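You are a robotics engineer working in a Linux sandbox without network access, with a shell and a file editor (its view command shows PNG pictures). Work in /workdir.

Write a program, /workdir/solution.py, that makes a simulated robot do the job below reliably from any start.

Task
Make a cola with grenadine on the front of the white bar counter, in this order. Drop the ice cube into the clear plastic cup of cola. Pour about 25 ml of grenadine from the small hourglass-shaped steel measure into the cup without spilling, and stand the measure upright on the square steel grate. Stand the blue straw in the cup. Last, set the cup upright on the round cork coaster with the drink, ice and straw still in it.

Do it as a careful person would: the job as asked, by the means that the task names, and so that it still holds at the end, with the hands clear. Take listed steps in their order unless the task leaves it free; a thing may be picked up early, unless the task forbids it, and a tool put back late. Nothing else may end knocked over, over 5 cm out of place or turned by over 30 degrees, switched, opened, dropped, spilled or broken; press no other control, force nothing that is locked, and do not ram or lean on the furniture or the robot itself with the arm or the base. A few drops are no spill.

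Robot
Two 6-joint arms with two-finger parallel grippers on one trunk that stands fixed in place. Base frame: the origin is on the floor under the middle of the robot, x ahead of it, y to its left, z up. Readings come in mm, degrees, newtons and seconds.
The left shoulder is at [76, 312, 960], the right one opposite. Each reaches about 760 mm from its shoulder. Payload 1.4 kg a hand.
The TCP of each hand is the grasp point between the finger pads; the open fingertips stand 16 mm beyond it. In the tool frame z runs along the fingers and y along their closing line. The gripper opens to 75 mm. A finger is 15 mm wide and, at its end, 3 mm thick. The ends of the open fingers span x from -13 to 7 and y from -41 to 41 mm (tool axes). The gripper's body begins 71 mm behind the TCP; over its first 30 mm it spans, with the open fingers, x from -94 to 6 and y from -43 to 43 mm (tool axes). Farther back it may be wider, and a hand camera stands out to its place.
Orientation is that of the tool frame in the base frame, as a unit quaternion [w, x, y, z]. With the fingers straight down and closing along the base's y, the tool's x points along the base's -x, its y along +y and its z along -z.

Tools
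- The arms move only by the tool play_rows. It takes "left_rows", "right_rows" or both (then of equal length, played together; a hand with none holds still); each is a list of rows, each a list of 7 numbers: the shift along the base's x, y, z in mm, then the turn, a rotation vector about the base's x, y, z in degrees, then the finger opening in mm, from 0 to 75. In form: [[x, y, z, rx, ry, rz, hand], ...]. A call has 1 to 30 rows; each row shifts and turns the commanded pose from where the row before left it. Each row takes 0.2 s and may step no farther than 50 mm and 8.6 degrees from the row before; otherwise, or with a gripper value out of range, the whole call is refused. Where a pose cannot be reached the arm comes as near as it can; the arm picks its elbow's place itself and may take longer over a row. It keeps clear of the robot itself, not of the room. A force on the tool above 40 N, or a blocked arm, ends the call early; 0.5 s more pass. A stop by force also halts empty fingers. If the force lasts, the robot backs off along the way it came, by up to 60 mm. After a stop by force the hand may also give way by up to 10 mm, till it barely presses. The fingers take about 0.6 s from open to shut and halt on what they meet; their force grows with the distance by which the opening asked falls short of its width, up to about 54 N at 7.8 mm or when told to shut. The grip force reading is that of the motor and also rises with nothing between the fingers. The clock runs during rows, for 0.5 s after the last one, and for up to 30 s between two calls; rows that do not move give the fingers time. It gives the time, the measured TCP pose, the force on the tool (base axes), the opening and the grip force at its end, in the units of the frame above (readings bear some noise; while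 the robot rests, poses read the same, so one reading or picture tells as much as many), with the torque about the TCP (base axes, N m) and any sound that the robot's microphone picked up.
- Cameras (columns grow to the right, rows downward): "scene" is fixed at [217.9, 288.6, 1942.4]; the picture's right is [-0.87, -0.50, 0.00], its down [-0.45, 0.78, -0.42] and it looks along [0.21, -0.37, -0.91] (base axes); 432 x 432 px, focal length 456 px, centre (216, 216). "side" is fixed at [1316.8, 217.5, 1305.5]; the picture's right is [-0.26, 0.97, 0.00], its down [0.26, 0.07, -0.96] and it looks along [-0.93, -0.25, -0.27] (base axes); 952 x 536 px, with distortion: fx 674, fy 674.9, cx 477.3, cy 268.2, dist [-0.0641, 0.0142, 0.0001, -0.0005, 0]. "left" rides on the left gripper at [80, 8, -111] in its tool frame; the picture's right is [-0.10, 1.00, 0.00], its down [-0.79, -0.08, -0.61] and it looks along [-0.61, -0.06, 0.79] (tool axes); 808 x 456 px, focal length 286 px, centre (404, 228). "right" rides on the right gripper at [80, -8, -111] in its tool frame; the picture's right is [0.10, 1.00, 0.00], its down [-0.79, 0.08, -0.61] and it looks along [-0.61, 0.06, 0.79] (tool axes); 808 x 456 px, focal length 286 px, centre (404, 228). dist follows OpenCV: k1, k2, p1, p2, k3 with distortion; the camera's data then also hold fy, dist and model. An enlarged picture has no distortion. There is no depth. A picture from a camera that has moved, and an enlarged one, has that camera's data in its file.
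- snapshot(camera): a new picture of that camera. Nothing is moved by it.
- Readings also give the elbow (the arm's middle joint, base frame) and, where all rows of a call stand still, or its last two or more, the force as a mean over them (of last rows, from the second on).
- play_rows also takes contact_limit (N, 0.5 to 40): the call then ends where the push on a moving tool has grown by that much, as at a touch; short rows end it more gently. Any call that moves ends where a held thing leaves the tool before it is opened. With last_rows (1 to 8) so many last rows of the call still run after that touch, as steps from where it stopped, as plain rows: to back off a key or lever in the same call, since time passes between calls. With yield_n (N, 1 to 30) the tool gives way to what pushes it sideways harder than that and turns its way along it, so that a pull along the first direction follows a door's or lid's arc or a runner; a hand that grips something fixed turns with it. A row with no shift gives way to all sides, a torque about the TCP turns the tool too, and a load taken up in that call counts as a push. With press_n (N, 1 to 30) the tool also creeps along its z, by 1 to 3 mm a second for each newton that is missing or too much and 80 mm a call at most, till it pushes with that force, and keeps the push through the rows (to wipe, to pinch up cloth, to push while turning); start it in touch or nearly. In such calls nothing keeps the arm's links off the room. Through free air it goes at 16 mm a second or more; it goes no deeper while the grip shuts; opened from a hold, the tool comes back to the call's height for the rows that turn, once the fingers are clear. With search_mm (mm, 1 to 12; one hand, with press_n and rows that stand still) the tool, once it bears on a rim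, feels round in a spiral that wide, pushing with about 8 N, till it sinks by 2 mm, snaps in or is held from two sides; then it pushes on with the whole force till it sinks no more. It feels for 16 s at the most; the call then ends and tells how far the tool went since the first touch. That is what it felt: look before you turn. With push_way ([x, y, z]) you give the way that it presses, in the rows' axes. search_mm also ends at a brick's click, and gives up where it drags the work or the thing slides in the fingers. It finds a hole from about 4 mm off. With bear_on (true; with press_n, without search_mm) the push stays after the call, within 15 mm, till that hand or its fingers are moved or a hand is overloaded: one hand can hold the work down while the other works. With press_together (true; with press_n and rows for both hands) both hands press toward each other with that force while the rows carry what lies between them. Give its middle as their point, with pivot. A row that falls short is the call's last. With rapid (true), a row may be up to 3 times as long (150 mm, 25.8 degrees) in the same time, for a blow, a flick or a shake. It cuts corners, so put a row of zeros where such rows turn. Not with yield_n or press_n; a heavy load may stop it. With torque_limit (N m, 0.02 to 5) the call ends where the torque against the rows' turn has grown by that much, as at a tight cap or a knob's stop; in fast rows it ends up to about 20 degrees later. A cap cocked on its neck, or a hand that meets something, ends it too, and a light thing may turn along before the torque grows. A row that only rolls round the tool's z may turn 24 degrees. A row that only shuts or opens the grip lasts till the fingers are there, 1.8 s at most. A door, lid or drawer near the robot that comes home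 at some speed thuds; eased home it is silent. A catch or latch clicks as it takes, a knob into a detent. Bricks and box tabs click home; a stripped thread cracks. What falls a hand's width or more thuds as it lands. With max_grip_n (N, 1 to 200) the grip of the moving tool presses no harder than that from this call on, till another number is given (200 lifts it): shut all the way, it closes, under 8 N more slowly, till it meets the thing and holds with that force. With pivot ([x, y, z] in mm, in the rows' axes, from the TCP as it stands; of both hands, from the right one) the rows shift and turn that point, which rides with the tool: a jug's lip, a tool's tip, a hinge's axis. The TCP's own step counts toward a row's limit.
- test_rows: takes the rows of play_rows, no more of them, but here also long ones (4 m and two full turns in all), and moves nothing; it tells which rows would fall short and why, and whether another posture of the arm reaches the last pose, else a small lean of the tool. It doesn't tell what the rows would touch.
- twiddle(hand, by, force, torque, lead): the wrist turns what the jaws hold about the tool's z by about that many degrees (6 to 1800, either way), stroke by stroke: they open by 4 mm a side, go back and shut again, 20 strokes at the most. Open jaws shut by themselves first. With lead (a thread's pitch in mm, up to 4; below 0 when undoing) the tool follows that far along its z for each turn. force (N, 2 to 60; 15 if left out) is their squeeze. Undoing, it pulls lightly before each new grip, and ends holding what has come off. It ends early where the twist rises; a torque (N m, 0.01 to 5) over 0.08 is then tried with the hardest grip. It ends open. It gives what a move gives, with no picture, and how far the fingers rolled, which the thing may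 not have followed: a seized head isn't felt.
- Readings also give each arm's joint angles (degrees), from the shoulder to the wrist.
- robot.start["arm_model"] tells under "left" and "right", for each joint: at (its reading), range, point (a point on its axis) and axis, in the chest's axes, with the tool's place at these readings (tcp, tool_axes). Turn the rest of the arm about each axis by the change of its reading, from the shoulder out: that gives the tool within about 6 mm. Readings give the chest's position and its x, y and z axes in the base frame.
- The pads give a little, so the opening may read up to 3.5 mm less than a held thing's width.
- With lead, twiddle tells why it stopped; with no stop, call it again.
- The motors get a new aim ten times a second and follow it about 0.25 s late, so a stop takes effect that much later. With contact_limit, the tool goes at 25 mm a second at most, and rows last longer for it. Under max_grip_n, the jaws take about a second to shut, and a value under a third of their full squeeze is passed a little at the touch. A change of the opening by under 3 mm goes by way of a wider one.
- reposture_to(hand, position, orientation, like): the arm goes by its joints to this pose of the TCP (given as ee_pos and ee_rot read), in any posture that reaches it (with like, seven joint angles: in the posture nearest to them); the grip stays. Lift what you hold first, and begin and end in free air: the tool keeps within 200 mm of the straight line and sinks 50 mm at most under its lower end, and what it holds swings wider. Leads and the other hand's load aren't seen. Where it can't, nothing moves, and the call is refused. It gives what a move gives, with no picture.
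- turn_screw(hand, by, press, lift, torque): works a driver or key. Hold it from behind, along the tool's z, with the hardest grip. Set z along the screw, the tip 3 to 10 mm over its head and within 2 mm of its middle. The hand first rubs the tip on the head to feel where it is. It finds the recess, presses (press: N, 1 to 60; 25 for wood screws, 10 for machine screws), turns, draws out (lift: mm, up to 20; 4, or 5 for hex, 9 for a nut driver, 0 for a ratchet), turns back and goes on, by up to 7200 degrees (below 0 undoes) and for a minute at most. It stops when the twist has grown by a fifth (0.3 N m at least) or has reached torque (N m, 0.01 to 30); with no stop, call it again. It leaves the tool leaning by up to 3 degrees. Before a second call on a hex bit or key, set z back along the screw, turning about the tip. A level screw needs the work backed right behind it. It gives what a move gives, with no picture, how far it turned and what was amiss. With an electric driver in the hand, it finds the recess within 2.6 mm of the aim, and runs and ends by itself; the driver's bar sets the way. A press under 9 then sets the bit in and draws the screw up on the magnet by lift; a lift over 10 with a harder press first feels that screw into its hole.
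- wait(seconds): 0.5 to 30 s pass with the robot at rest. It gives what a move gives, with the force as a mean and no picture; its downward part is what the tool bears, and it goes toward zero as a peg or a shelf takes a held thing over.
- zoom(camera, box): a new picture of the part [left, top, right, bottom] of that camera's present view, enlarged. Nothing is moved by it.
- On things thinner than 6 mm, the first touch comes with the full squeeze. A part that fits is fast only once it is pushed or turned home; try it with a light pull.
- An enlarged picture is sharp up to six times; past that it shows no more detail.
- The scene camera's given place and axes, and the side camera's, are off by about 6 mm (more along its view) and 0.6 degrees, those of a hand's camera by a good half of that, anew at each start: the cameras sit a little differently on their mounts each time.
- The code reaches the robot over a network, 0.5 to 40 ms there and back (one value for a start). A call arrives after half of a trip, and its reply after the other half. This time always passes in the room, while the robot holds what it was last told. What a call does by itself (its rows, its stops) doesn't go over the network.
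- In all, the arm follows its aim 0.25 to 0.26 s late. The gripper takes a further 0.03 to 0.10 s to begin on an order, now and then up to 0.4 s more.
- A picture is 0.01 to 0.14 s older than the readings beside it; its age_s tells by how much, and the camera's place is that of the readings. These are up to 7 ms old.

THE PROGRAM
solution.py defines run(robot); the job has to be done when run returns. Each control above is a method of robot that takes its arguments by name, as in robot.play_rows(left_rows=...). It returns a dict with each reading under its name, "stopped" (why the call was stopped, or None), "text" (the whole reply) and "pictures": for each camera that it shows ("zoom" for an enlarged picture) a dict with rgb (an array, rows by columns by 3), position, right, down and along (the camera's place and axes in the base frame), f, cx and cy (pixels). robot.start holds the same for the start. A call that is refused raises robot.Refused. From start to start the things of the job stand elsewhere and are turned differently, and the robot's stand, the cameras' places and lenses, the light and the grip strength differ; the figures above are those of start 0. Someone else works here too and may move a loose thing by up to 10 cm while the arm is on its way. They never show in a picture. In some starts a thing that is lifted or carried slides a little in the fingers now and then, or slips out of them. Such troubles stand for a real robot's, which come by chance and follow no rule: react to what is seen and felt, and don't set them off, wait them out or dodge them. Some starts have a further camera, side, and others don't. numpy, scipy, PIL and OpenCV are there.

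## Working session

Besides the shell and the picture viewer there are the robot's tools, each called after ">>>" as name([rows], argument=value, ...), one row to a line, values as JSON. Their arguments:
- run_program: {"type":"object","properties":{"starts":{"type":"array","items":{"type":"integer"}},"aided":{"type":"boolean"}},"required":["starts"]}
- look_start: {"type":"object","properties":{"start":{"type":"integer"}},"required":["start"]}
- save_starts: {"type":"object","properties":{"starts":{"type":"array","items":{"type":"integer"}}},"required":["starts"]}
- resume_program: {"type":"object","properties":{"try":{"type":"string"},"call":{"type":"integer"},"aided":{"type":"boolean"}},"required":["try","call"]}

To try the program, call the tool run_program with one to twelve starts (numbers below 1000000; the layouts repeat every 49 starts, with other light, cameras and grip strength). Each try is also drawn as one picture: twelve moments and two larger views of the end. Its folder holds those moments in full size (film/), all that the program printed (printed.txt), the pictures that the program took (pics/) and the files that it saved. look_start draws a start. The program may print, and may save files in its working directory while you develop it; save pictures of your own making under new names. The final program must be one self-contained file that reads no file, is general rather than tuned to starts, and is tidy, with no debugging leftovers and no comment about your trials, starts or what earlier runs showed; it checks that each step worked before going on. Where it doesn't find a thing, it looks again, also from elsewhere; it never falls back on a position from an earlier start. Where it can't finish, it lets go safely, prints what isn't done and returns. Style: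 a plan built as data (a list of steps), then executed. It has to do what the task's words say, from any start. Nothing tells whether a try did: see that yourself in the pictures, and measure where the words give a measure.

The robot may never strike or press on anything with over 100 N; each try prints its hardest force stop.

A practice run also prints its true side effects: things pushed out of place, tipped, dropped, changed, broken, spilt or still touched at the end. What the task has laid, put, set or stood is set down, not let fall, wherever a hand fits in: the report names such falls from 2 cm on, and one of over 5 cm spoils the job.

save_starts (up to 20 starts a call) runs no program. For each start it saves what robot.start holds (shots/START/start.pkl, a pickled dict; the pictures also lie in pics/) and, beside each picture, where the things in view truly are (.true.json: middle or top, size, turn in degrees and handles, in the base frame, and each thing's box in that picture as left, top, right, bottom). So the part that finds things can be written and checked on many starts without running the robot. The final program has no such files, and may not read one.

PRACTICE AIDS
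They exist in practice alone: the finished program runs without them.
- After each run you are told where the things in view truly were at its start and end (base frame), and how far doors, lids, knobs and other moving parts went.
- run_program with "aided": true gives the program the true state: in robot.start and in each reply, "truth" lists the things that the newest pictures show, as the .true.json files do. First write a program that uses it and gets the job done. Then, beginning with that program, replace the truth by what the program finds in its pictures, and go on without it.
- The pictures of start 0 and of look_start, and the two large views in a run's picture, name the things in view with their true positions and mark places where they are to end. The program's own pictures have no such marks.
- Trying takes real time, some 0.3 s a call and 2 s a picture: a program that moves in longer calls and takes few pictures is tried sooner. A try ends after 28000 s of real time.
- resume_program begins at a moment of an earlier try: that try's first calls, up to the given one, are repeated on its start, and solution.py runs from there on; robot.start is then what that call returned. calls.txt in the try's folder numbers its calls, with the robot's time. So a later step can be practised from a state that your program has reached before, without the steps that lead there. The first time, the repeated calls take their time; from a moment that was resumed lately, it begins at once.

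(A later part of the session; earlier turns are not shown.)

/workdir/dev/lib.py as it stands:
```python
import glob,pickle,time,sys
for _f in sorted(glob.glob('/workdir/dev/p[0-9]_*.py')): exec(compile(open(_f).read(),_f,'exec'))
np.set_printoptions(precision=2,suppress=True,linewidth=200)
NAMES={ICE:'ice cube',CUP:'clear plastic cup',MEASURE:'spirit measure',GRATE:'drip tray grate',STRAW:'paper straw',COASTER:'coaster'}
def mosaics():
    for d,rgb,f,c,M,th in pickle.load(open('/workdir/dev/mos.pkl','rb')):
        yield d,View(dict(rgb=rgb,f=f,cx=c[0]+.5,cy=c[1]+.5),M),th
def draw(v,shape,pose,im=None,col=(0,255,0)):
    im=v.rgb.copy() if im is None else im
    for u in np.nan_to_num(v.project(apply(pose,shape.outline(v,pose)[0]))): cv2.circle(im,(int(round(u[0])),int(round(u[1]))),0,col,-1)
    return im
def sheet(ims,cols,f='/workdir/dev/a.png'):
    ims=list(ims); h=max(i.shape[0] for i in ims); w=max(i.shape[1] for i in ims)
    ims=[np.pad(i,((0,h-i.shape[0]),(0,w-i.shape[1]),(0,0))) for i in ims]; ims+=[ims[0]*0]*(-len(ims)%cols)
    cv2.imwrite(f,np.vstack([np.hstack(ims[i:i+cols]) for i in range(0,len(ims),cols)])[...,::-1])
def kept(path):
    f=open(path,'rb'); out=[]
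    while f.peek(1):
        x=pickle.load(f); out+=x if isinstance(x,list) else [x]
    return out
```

View /workdir/dev/a.png

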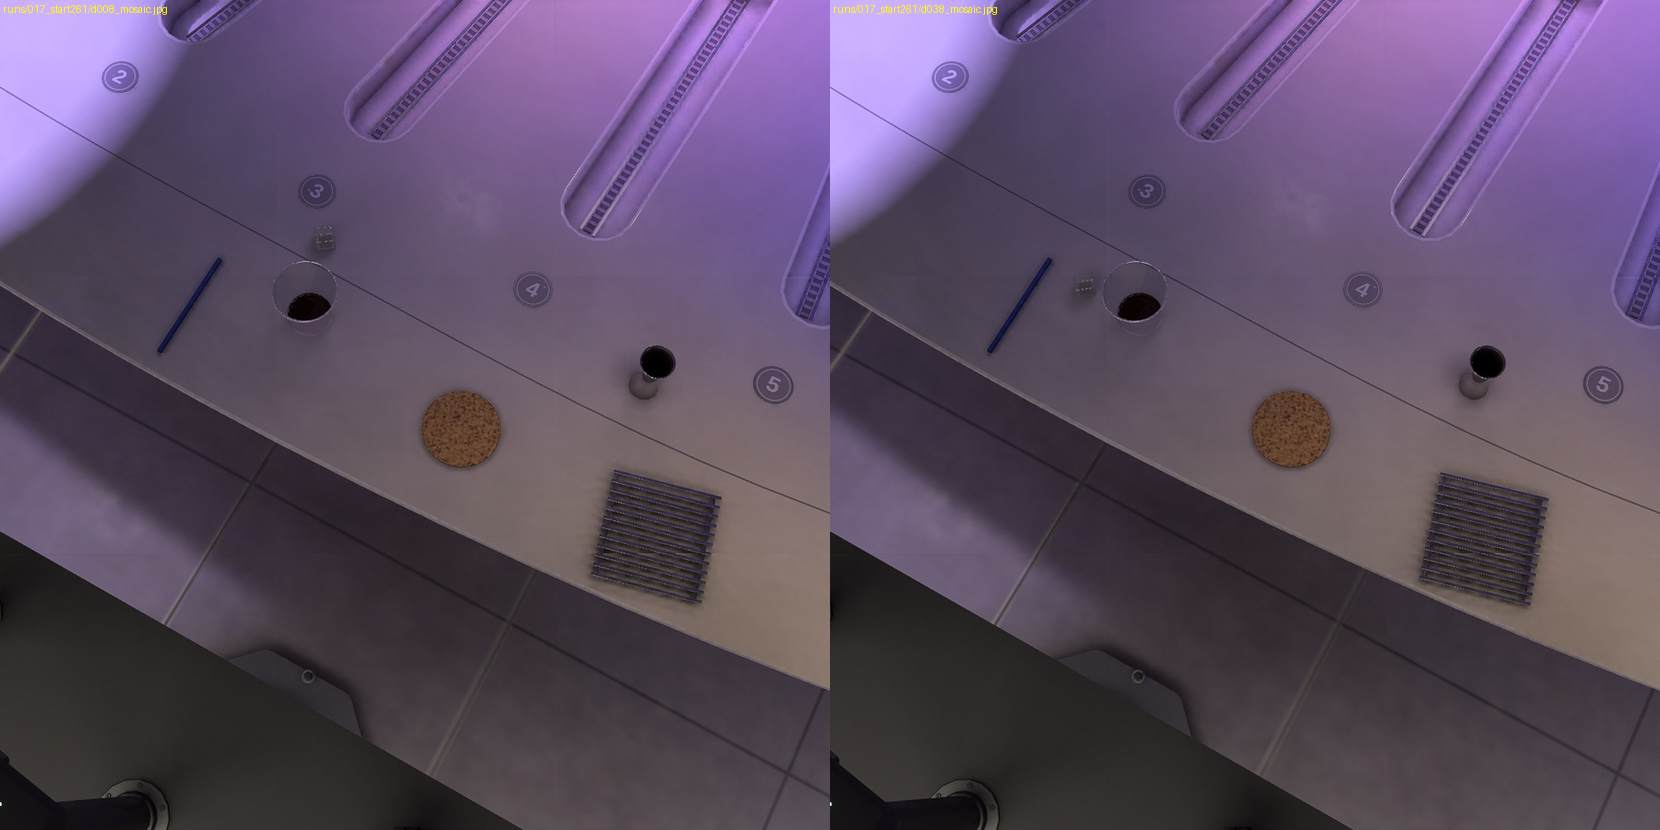

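```bash
cd /workdir/dev; ls; wc -l p*.py dbg.py x1.py lib.py; cat p1_geometry.py p2_vision.py
```

```text
a.png
align.py
b.png
build.sh
dbg.py
e1.py
e2.py
e3.py
fit.py
harness.py
kin.py
layouts.npy
level.py
levels.pkl
lib.py
m_scene.png
m_side.png
mont.py
mos.pkl
o1.txt
o2.txt
old_photometric.py
p1_geometry.py
p2_vision.py
p3_calib.py
p4_arm.py
p5_bar.py
p6_ways.py
p7_task.py
summ.py
t1.py
t10.py
t11.py
t12.py
t13.py
t14.py
t15.py
t16.py
t17.py
t18.py
t19.py
t2.py
t20.py
t21.py
t22.py
t23.py
t24.py
t25.py
t26.py
t27.py
t28.py
t29.py
t3.py
t30.py
t31.py
t32.py
t33.py
t34.py
t35.py
t36.py
t37.py
t38.py
t4.py
t5.py
t6.py
t7.py
t8.py
t9.py
tile.py
tips.pkl
v1
v2
v3
vis.py
x1.py
x2.py
x3.py
  181 p1_geometry.py
  342 p2_vision.py
  152 p3_calib.py
  251 p4_arm.py
  173 p5_bar.py
  210 p6_ways.py
  303 p7_task.py
  153 dbg.py
   18 x1.py
   20 lib.py
 1803 total
"""Make a cola with grenadine: ice, grenadine, straw, and the cup onto the coaster.

Lengths are in mm and angles in degrees. Poses are 4 x 4 matrices in the base frame,
and most functions take whole stacks of them.
"""
import itertools
from collections.abc import Callable
from contextlib import suppress
from dataclasses import dataclass
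from functools import cached_property

import cv2
import numpy as np
from scipy.optimize import least_squares
from scipy.spatial.transform import Rotation

X, Y, Z = range(3)
UP = np.array([0.0, 0.0, 1.0])
SIDES = ("left", "right")
COUNTER = 900.0
RANDOM = np.random.default_rng(0)


class Setback(Exception):
    """A step went wrong in a way that another attempt may mend."""


# ---------------------------------------------------------------- geometry

def about(axis, angle):
    """Turn about a coordinate axis."""
    angle = np.radians(angle)
    pose = np.tile(np.eye(4), np.shape(angle) + (1, 1))
    i, j = (axis + 1) % 3, (axis + 2) % 3
    pose[..., i, i] = pose[..., j, j] = np.cos(angle)
    pose[..., j, i], pose[..., i, j] = np.sin(angle), -np.sin(angle)
    return pose


def shift(offset):
    pose = np.tile(np.eye(4), np.shape(offset)[:-1] + (1, 1))
    pose[..., :3, 3] = offset
    return pose


def motion(six):
    """Pose from a shift and a rotation vector."""
    six = np.asarray(six, float)
    pose = shift(six[..., :3])
    turns = Rotation.from_rotvec(six[..., 3:].reshape(-1, 3), degrees=True)
    pose[..., :3, :3] = turns.as_matrix().reshape(six.shape[:-1] + (3, 3))
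    return pose


def pointing(heading, pitch):
    """The tool's attitude with its fingers level, pointing this way and so far below the horizon."""
    return about(Z, heading) @ about(Y, 90 + pitch)


def place(pose):
    return pose[..., :3, 3]


def apply(pose, points):
    return points @ np.swapaxes(pose[..., :3, :3], -1, -2) + pose[..., None, :3, 3]


def difference(new, old):
    """Shift and rotation vector, in base axes, that lead from old to new."""
    turn = new[..., :3, :3] @ np.swapaxes(old[..., :3, :3], -1, -2)
    vector = Rotation.from_matrix(turn.reshape(-1, 3, 3)).as_rotvec(degrees=True)
    return np.concatenate([place(new) - place(old), vector.reshape(turn.shape[:-1])], -1)


def moved(pose, six):
    """The inverse of difference."""
    result = motion(six) @ pose
    result[..., :3, 3] = place(pose) + np.asarray(six)[..., :3]
    return result


def length(vector):
    return np.linalg.norm(vector, axis=-1)


def bearing(vector):
    return np.degrees(np.arctan2(vector[..., Y], vector[..., X]))


def grid(*choices):
    """Every combination of some lists of numbers, as one array for each list."""
    return [np.ravel(axis).astype(float) for axis in np.meshgrid(*choices, indexing="ij")]


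def vectors(x, y, z):
    return np.stack(np.broadcast_arrays(x, y, z), -1).astype(float)


def climb(score, cover, tries, rounds):
    """The offset that maximises score, found by sampling from a covariance and narrowing it."""
    mean, least = np.zeros(len(cover)), cover / 2500
    for _ in range(rounds):
        offsets = RANDOM.multivariate_normal(mean, cover, tries, check_valid="ignore")
        best = offsets[np.argsort(-score(offsets))[:max(15, tries // 50)]]
        mean, cover = best.mean(0), 1.4 * np.cov(best.T) + least
    return mean, cover


# -------------------------------------------------------------- kinematics

UPPER_ARM, FOREARM, FOREARM_BEND, WRIST, SHOULDER = 264.0, 252.24, 13.76, 73.9, 20.0
TOOL = np.array([44.0, 0.0, 166.4])
JOINT_AXES = (Z, Y, Y, Y, X, Z)
JOINT_LOW = np.array([-148.0, -88.0, FOREARM_BEND + 12, -88.0, 2.0, -118.0])
JOINT_HIGH = np.array([173.0, 118.0, 175.0, 88.0, 178.0, 118.0])
LINK_MASSES = ((1, (0, 0, 130), 1.3), (2, (-40, 0, 130), 1.0), (3, (0, 0, 40), 0.45),
               (4, (0, 0, 20), 0.4), (5, (0, 0, 80), 0.7))


def reach_for(out, up):
    """The shoulder's angle and the elbow's bend that bring the wrist to a point; NaN where it is too far."""
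    cosine = (out ** 2 + up ** 2 - UPPER_ARM ** 2 - FOREARM ** 2) / (2 * UPPER_ARM * FOREARM)
    bend = np.arccos(np.where(np.abs(cosine) <= 1, cosine, np.nan))
    lag = np.arctan2(FOREARM * np.sin(bend), UPPER_ARM + FOREARM * np.cos(bend))
    return np.degrees(np.arctan2(out, up) - lag), np.degrees(bend)


class Chain:
    """The kinematics of one arm."""

    def __init__(self, side, chest):
        self.mirror = mirror = 1 if side == "right" else -1
        self.signs = np.array([mirror, 1, 1, 1, mirror, mirror])
        self.root = np.asarray(chest, float) + (60, -300 * mirror, 0)

    def frames(self, joints):
        """The frame after each joint, and the tool's."""
        angles = (np.asarray(joints, float) - (0, 0, 0, 0, 90, 0)) * self.signs
        bend = np.radians(FOREARM_BEND)
        links = (self.root, (SHOULDER, 0, 0), (0, 0, UPPER_ARM),
                 (-FOREARM * np.sin(bend), 0, FOREARM * np.cos(bend)), (0, 0, WRIST), (0, 0, 0))
        frames = [np.eye(4)]
        for index, (link, axis) in enumerate(zip(links, JOINT_AXES)):
            frames.append(frames[-1] @ shift(link) @ about(axis, angles[..., index]))
        return frames[1:] + [frames[-1] @ shift(TOOL)]

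    def tool(self, joints):
        return self.frames(joints)[-1]

    def solve(self, pose):
        """Joint angles for a pose of the tool; NaN where it is too far."""
        wrist = place(pose) - pose[..., :3, :3] @ TOOL - self.root
        swing = bearing(wrist)
        local = about(Z, -swing) @ pose
        yaw = np.degrees(np.arcsin(np.clip(-local[..., 1, 2], -1, 1)))
        pitch = np.arctan2(local[..., 0, 2], local[..., 2, 2]) % (2 * np.pi)
        rest = about(X, -yaw) @ about(Y, -np.degrees(pitch)) @ local
        out = length(wrist[..., :2]) - SHOULDER - WRIST * np.sin(pitch)
        up = wrist[..., 2] - WRIST * np.cos(pitch)
        shoulder, bend = reach_for(out, up)
        elbow = bend + FOREARM_BEND
        angles = np.stack([swing, shoulder, elbow, np.degrees(pitch) - shoulder - elbow,
                           yaw, bearing(rest[..., :2, 0])], -1)
        return angles * self.signs + (0, 0, 0, 0, 90, 0)

    def torques(self, joints):
        """What gravity exerts on each joint, in N m."""
        frames = self.frames(joints)
        torques = np.zeros(np.shape(joints))
        for link, centre, mass in LINK_MASSES:
            point = apply(frames[link], np.array([centre], float))[..., 0, :]
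            for joint in range(link + 1):
                moment = np.cross(point - place(frames[joint]), -9.81e-3 * mass * UP)
                torques[..., joint] += (moment * frames[joint][..., :3, JOINT_AXES[joint]]).sum(-1)
        return torques * self.signs


def joint_room(joints):
    """Degrees left to the nearest joint limit; negative where the pose can't be reached."""
    return np.nan_to_num(np.minimum(joints - JOINT_LOW, JOINT_HIGH - joints).min(-1), nan=-99)


# ------------------------------------------------------------------ shapes

def ring(radius, height, count=36):
    angle = np.linspace(0, 2 * np.pi, count + 1)
    return np.c_[radius * np.cos(angle), radius * np.sin(angle), np.full(count + 1, height)]


def cone(*sections):
    return np.vstack([ring(radius, height) for radius, height in sections])


def block(size, rounding=0.0):
    """Points whose hull is a box with rounded edges that stands on the origin."""
    ways = np.array([way for way in itertools.product((-1, 0, 1), repeat=3) if any(way)], float)
    corners = np.array(list(itertools.product((-1, 1), repeat=3))) * (np.divide(size, 2) - rounding)
    ball = rounding * ways / length(ways)[:, None]
    return (corners[:, None] + ball).reshape(-1, 3) + UP * size[Z] / 2


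def along_line(line, count):
    """Evenly spread points on a polyline, and its direction there."""
    steps = np.diff(line, axis=0) + 1e-9
    way = np.r_[0, np.cumsum(length(steps))]
    stations = (np.arange(count) + 0.5) / count * way[-1]
    index = np.searchsorted(way, stations) - 1
    directions = steps[index] / length(steps[index])[:, None]
    return line[index] + directions * (stations - way[index])[:, None], directions


@dataclass(frozen=True, eq=False)
class Shape:
    """A thing, in a frame at the middle of its foot."""
    name: str
    solids: tuple           # convex point clouds
    lines: tuple = ()       # edges that show besides their silhouettes
    profile: tuple = ()     # of a round thing: its wall as a line of (radius, height)
    symmetry: float = 0     # of an angular thing: the turn after which it looks the same
    mouth: tuple = ()       # edges that show from above only

    @cached_property
    def cloud(self):
        return np.vstack(self.solids)

    @cached_property
    def height(self):
        return self.cloud[:, Z].max()

    @cached_property
    def probes(self):
        """Points on its surface, for finding what it would bump into."""
        if self.profile:
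            wall = np.array(self.profile, float)
            return np.vstack([ring(radius, height, 10) for radius, height in np.r_[wall, along_line(wall, 8)[0]]])
        half = self.cloud.max(0)
        return np.array(list(itertools.product(np.linspace(-half[X], half[X], int(half[X] / 6)),
                                               (-half[Y], half[Y]), (0, half[Z]))))

    def distance(self, points):
        """How far points in its frame are from it."""
        if not self.profile:
            middle = UP * self.height / 2
            beyond = np.abs(points - middle) - (self.cloud.max(0) - middle)
            return length(np.maximum(beyond, 0)) + np.minimum(beyond.max(-1), 0)
        radius, height, squares = np.hypot(points[..., X], points[..., Y]), points[..., Z], []
        for (r0, z0), (r1, z1) in zip(self.profile, self.profile[1:]):
            dr, dz = r1 - r0, z1 - z0
            share = np.clip(((radius - r0) * dr + (height - z0) * dz) / (dr * dr + dz * dz), 0, 1)
            squares.append((radius - r0 - share * dr) ** 2 + (height - z0 - share * dz) ** 2)
        return np.sqrt(np.min(squares, 0))

    def outline(self, view, pose):
        """Points and directions of the edges that a view shows."""
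        eye = place(np.linalg.inv(pose) @ view.pose)
        lines = self.lines + (self.mouth if eye[Z] > 120 else ())
        count = 160 // len(lines + self.solids)
        pieces, nearer = [along_line(line, count) for line in lines], []
        for solid in sorted(self.solids, key=lambda one: length(one.mean(0) - eye)):
            corners = np.nan_to_num(view.project(apply(pose, solid))).astype(np.float32)
            hull = cv2.convexHull(corners, returnPoints=False).ravel()
            points, directions = along_line(solid[np.r_[hull, hull[0]]], count)
            shown = [all(cv2.pointPolygonTest(other, pixel, False) < 0 for other in nearer)
                     for pixel in np.nan_to_num(view.project(apply(pose, points))).tolist()]
            pieces.append((points[shown], directions[shown]))
            nearer.append(corners[hull])
        return [np.vstack(part) for part in zip(*pieces)]


CUP_HEIGHT, CUP_LIP, CUP_WALL, CUP_FOOT = 82.0, 41.5, 38.4, 29.0
MEASURE_HEIGHT, MEASURE_RIM, MEASURE_WAIST, MEASURE_FOOT = 88.0, 21.7, (8.5, 35.0), 19.0
ICE_SIZE, STRAW_LENGTH, STRAW_WIDTH = 25.0, 150.0, 7.0

ICE = Shape("ice cube", (block((26, 26, 24), 4),), symmetry=90)
CUP = Shape("cup", (cone((CUP_FOOT, 1), (CUP_WALL, 79), (CUP_LIP, 81)),), (ring(CUP_LIP - 1, 81),),
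            ((0, 0), (CUP_FOOT, 0), (CUP_WALL, CUP_HEIGHT - 1), (CUP_LIP, CUP_HEIGHT - 1)))
MEASURE = Shape("measure", (cone((MEASURE_FOOT, 0), MEASURE_WAIST), cone(MEASURE_WAIST, (MEASURE_RIM, MEASURE_HEIGHT))),
                profile=((MEASURE_FOOT, 0), MEASURE_WAIST, (MEASURE_RIM, MEASURE_HEIGHT), (0, MEASURE_HEIGHT)),
                mouth=(ring(MEASURE_RIM - 0.5, MEASURE_HEIGHT),))
GRATE = Shape("grate", (block((136, 136, 14)),), symmetry=90)
STRAW = Shape("straw", (block((STRAW_LENGTH, STRAW_WIDTH, STRAW_WIDTH), 3.3),), symmetry=180)
COASTER = Shape("coaster", (cone((50, 0), (50, 6)),), profile=((50, 0), (50, 6), (0, 6)))


# ------------------------------------------------------------------ vision

def blur(image, sigma):
    return cv2.GaussianBlur(image, (0, 0), sigma)


def sample(image, pixels, mode=cv2.INTER_LINEAR):
    pixels = np.nan_to_num(pixels, nan=-9).astype(np.float32)
    return cv2.remap(image, pixels[..., 0], pixels[..., 1], mode)


def edge_field(logs, free):
    """Edge directions as doubled angles, of length 1 on clear edges and 0 on plain ground."""
    smooth = blur(logs, 0.9)
    dx, dy = (cv2.Sobel(smooth, cv2.CV_32F, *order, scale=1 / 8) for order in ((1, 0), (0, 1)))
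    power = (dx * dx + dy * dy).sum(2)
    scale = free / (power + 5 * np.median(power) + 1e-4)
    return np.dstack([(dy * dy - dx * dx).sum(2) * scale, -2 * (dx * dy).sum(2) * scale])


class View:
    """A picture with its camera. free marks the pixels that the robot doesn't cover."""

    def __init__(self, picture, pose):
        self.rgb, self.focal, self.pose = picture["rgb"], picture["f"], pose
        self.centre = np.array([picture["cx"], picture["cy"]]) - 0.5
        self.free = np.ones(self.rgb.shape[:2], np.uint8)
        self._fields = {}

    def pixels(self, local):
        depth = np.where(local[..., 2:] > 5, local[..., 2:], np.nan)
        return self.centre + self.focal * local[..., :2] / depth

    def project(self, points, pose=None):
        return self.pixels(apply(np.linalg.inv(self.pose if pose is None else pose), points))

    def onto(self, pixels, height, pose=None):
        """Where the rays of these pixels meet a level plane."""
        pose = self.pose if pose is None else pose
        flat = (pixels - self.centre) / self.focal
        rays = np.concatenate([flat, np.ones_like(flat[..., :1])], -1) @ pose[:3, :3].T
        return place(pose) + rays * ((height - pose[Z, 3]) / rays[..., Z])[..., None]

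    def cover(self, cloud, mask):
        """Blank the hull of these points in a mask."""
        pixels = self.project(cloud)
        pixels = np.clip(pixels[np.isfinite(pixels).all(1)], -9000, 9000)
        if len(pixels) > 2:
            cv2.fillConvexPoly(mask, cv2.convexHull(pixels.astype(np.int32)), 0)

    @cached_property
    def logs(self):
        return np.log(self.rgb.astype(np.float32) + 8)

    def field(self, sigma):
        """The edge field, smoothed over so many pixels."""
        if sigma not in self._fields:
            field = blur(self.field(0), sigma) if sigma else edge_field(self.logs, self.free)
            self._fields[sigma] = field / (0.15 + 0.85 * length(field)[..., None]) if sigma > 2 else field
        return self._fields[sigma]

    def agreement(self, outline, poses, sigma):
        """How well an outline at each of these poses lies on the picture's edges, up to 1."""
        points, directions = outline
        local = np.linalg.inv(self.pose) @ poses
        pixels = self.pixels(apply(local, points))
        dx, dy = np.nan_to_num(self.pixels(apply(local, points + directions)) - pixels).transpose(2, 0, 1)
        field = sample(self.field(sigma), pixels)
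        match = (field[..., 0] * (dx * dx - dy * dy) + field[..., 1] * 2 * dx * dy) / (dx * dx + dy * dy + 1e-3)
        shown = sample(self.free, pixels, cv2.INTER_NEAREST).sum(1)
        return match.sum(1) / np.maximum(shown, 0.5 * len(points))


def camera_pose(picture):
    """The pose that a picture states for its camera."""
    pose = shift(picture["position"])
    axes = np.array([picture["right"], picture["down"], picture["along"]]).T
    pose[:3, :3] = Rotation.from_matrix(axes).as_matrix()
    return pose


def fit(views, shape, start, spread, pivot=None, caution=0.0):
    """Move a shape, about the pivot's axes, till it matches the views. Gives its pose and score."""
    axes, spread, best = start if pivot is None else pivot, np.asarray(spread), np.zeros((1, 6))

    def poses(offsets):
        return axes @ motion(offsets) @ np.linalg.inv(axes) @ start

    def match(offsets):
        return np.mean([view.agreement(outline, poses(offsets), sigma)
                        for view, outline, sigma in zip(views, outlines, sigmas)], 0)

    def score(offsets):
        return match(best + offsets) - caution * np.log1p(length(2 * (best + offsets) / (spread + 1e-3)) ** 2)

    for coarse, reach, tries in ((True, spread, 900), (False, np.minimum(spread, 2), 250)):
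        outlines = [shape.outline(view, poses(best)[0]) for view in views]
        widths = [view.focal / length(place(start) - place(view.pose)) for view in views]
        sigmas = [max(1, round(1.5 * width)) if coarse else 1 for width in widths]
        best = best + climb(score, np.diag(reach) ** 2, tries, 5)[0]
    return poses(best)[0], match(best)[0]


class TopView:
    """The front of the counter as seen from straight above, made from a view of the scene camera."""
    CORNER, SIZE, STEP = np.array([300.0, -740.0]), (400, 990), 1.5

    def __init__(self, view):
        self.view = view
        cells = np.indices(self.SIZE).transpose(1, 2, 0)
        self.points = np.dstack([self.CORNER + self.STEP * cells, np.full(self.SIZE, COUNTER)])
        self.pixels = view.project(self.points)
        shown = sample(view.free, self.pixels, cv2.INTER_NEAREST)
        logs = sample(blur(view.logs, 0.6), np.clip(self.pixels, 0, np.array(view.free.shape[::-1]) - 1))
        contrast = logs - cv2.medianBlur(np.uint8(logs * 45), 151) / np.float32(45)
        self.dark, self.warm = -contrast.mean(2), contrast[..., 0] - contrast[..., 2]
        self.edges = edge_field(logs, shown)

    def disc(self, cue, inner, outer):
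        """Mean of a cue within a radius, less its mean in a band around that."""
        reach = int(outer / self.STEP) + 1
        radius = length(np.indices((2 * reach + 1,) * 2).T - reach) * self.STEP
        core, band = radius <= inner, (radius > inner + 4) & (radius <= outer)
        return cv2.filter2D(cue.astype(np.float32), -1, core / core.sum() - band / band.sum())

    def square(self, side, slack, turns):
        """How well the four edges of a square, at its best turn, fit around each spot."""
        reach = int(0.75 * side / self.STEP) + 3
        down, right = (np.indices((2 * reach + 1,) * 2) - reach) * self.STEP
        best = np.zeros(self.SIZE, np.float32)
        for start in np.linspace(0, np.pi / 2, turns, endpoint=False):
            fits = []
            for angle in start + np.arange(4) * np.pi / 2:
                along = right * np.cos(angle) + down * np.sin(angle)
                out = down * np.cos(angle) - right * np.sin(angle)
                kernel = np.exp(-((out - side / 2) / slack) ** 2) * (np.abs(along) < 0.4 * side)
                aligned = self.edges @ np.float32([np.cos(2 * angle), np.sin(2 * angle)])
                fits.append(cv2.filter2D(aligned, -1, kernel / kernel.sum()))
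            best = np.maximum(best, np.mean(fits, 0) + np.min(fits, 0))
        return best

    def likeness(self, shape):
        """A map of how much each spot resembles a shape, and the height at which that shows."""
        black = np.clip(self.dark - 0.5, 0, 0.6) / 0.6
        if shape is CUP:
            return self.disc(black, 26, 40), 15
        if shape is MEASURE:
            return self.disc(black, 19, 30), 85
        if shape is COASTER:
            return self.disc(np.clip(self.warm, 0, 0.3) / 0.3, 47, 62), 6
        if shape is STRAW:
            blue = self.disc(np.clip(-self.warm, 0, 0.5) / 0.5, 3, 12)
            return np.tanh(30 * blur(np.clip(blue - 0.15, 0, 1), 27)) / 2, 4
        if shape is GRATE:
            grey = np.clip(blur(self.dark, 2), 0, 0.15) / 0.15
            return self.disc(grey, 68, 110) + self.disc(length(self.edges), 68, 110), 10
        return self.square(29, 2.5, 6), 12

    def guesses(self, shape, others):
        """The likeliest poses of a shape on the counter, each with its likeness."""
        likeness, height = self.likeness(shape)
        vacant = self.view.free.copy()
        for other, pose in others.items():
            self.view.cover(apply(pose, other.cloud), vacant)
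        peaks = np.argwhere((likeness == cv2.dilate(likeness, np.ones((17, 17))))
                            & (sample(vacant, self.pixels, cv2.INTER_NEAREST) > 0))
        for row, column in peaks[np.argsort(-likeness[tuple(peaks.T)])[:6 if shape is ICE else 3]]:
            spot = self.view.onto(self.pixels[row, column], COUNTER + height)
            yield shift((*spot[:2], COUNTER)), likeness[row, column]

    def find(self, shape, others, last=None):
        """The best pose of a shape, how well its outline fits there, and its likeness."""
        found, guesses = [], list(self.guesses(shape, others))
        for pose, likeness in guesses + ([] if last is None else [(last, guesses[0][1])]):
            if shape.symmetry:
                turned = pose @ about(Z, np.arange(0, shape.symmetry, 3))
                scores = [self.view.agreement(shape.outline(self.view, one), one[None], 4) for one in turned]
                pose = turned[np.argmax(scores)]
            spread = {ICE: (5, 5, 0, 0, 0, 15), GRATE: (12, 12, 0, 0, 0, 4), STRAW: (30, 3, 0, 0, 0, 2)}
            found.append((*fit([self.view], shape, pose, spread.get(shape, (5, 5, 0, 0, 0, 0))), likeness))
        return max(found, key=lambda one: one[1] + 0.5 * one[2])


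class Drink:
    """What a close-up from above shows in the cup."""
    ML_PER_MM = 2.35        # of the level, with the ice in
    LIP = Shape("cup's lip", (), (ring(CUP_LIP, CUP_HEIGHT - 1, 72),))

    def __init__(self, view, cup):
        self.view, self.cup = view, fit([view], self.LIP, shift(place(cup)), (0.7, 0.7, 0, 0, 0, 0))[0]
        self.grey = blur(view.logs.mean(2), 1.2)

    def seen(self, image, points):
        return sample(image, self.view.project(apply(self.cup, points)))

    def level(self):
        """The height at which the far wall turns from dark to light."""
        heights = np.arange(0, 50, 0.25)
        wall = vectors(CUP_FOOT - 2 + (CUP_WALL - CUP_FOOT) * heights / CUP_HEIGHT, 0, heights)
        away = bearing(place(self.cup) - place(self.view.pose))
        profile = np.median(np.exp(self.seen(self.grey, apply(about(Z, away + np.arange(-70, 71, 4)), wall))), 0)
        return heights[np.argmax(profile > (profile[:8].mean() + profile[-20:].mean()) / 2)]

    def ice(self):
        """Where the cube lies, from the cup's middle, and how many square mm of it show through the mouth."""
        spots = vectors(*grid(*[range(-26, 27)] * 2), 20)
        spots = spots[length(spots[:, :2]) < 26]
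        mouth = self.view.onto(self.view.project(apply(self.cup, spots)), self.cup[Z, 3] + CUP_HEIGHT)
        spots = spots[length((mouth - place(self.cup))[:, :2]) < CUP_WALL - 3]
        grey = self.seen(self.grey, spots[None])[0]
        light = np.clip((grey - np.percentile(grey, 10) - 0.6) / 0.3, -1, 1)
        middles = vectors(*grid(*[range(-14, 15, 2)] * 2), 20)
        middles = middles[length(middles[:, :2]) < 15]
        areas = (length(middles[:, None] - spots) < 14) @ light
        return middles[np.argmax(areas), :2], areas.max()

    def straw(self):
        """The pose of a straw that stands on the cup's floor and leans on its rim, or None."""
        blue = self.view.logs[..., 2] - self.view.logs[..., 0]
        blue = blur(np.clip(blue - np.median(blue), 0, 0.5) / 0.5, 2)
        stations = np.linspace(40, 175, 46)
        weights = np.where(stations < STRAW_LENGTH, 1, -1) / (stations < STRAW_LENGTH).sum()

        def poses(values):
            foot = vectors(values[:, 0], values[:, 1], 4)
            axis = apply(about(Z, values[:, 2]), np.array([[CUP_WALL - 4, 0, CUP_HEIGHT]]))[:, 0] - foot
            return shift(foot) @ about(Z, bearing(axis)) @ about(Y, -np.degrees(np.arcsin(axis[:, Z] / length(axis))))

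        def score(values):
            outside = np.maximum(0, length(values[:, :2]) - CUP_FOOT + 3)
            return self.seen(blue, apply(poses(values), vectors(stations, 0, 0))) @ weights - 0.1 * outside

        guesses = np.column_stack(grid(range(-24, 25, 4), range(-24, 25, 4), range(0, 360, 5)))
        guess = guesses[np.argmax(score(guesses))]
        best = guess + climb(lambda offsets: score(guess + offsets), np.diag([9.0, 9, 16]), 300, 4)[0][None]
        self.straw_score = score(best)[0]
        if score(best)[0] < 0.5:
            return None
        return self.cup @ poses(best)[0] @ shift((STRAW_LENGTH / 2, 0, -STRAW_WIDTH / 2))
```

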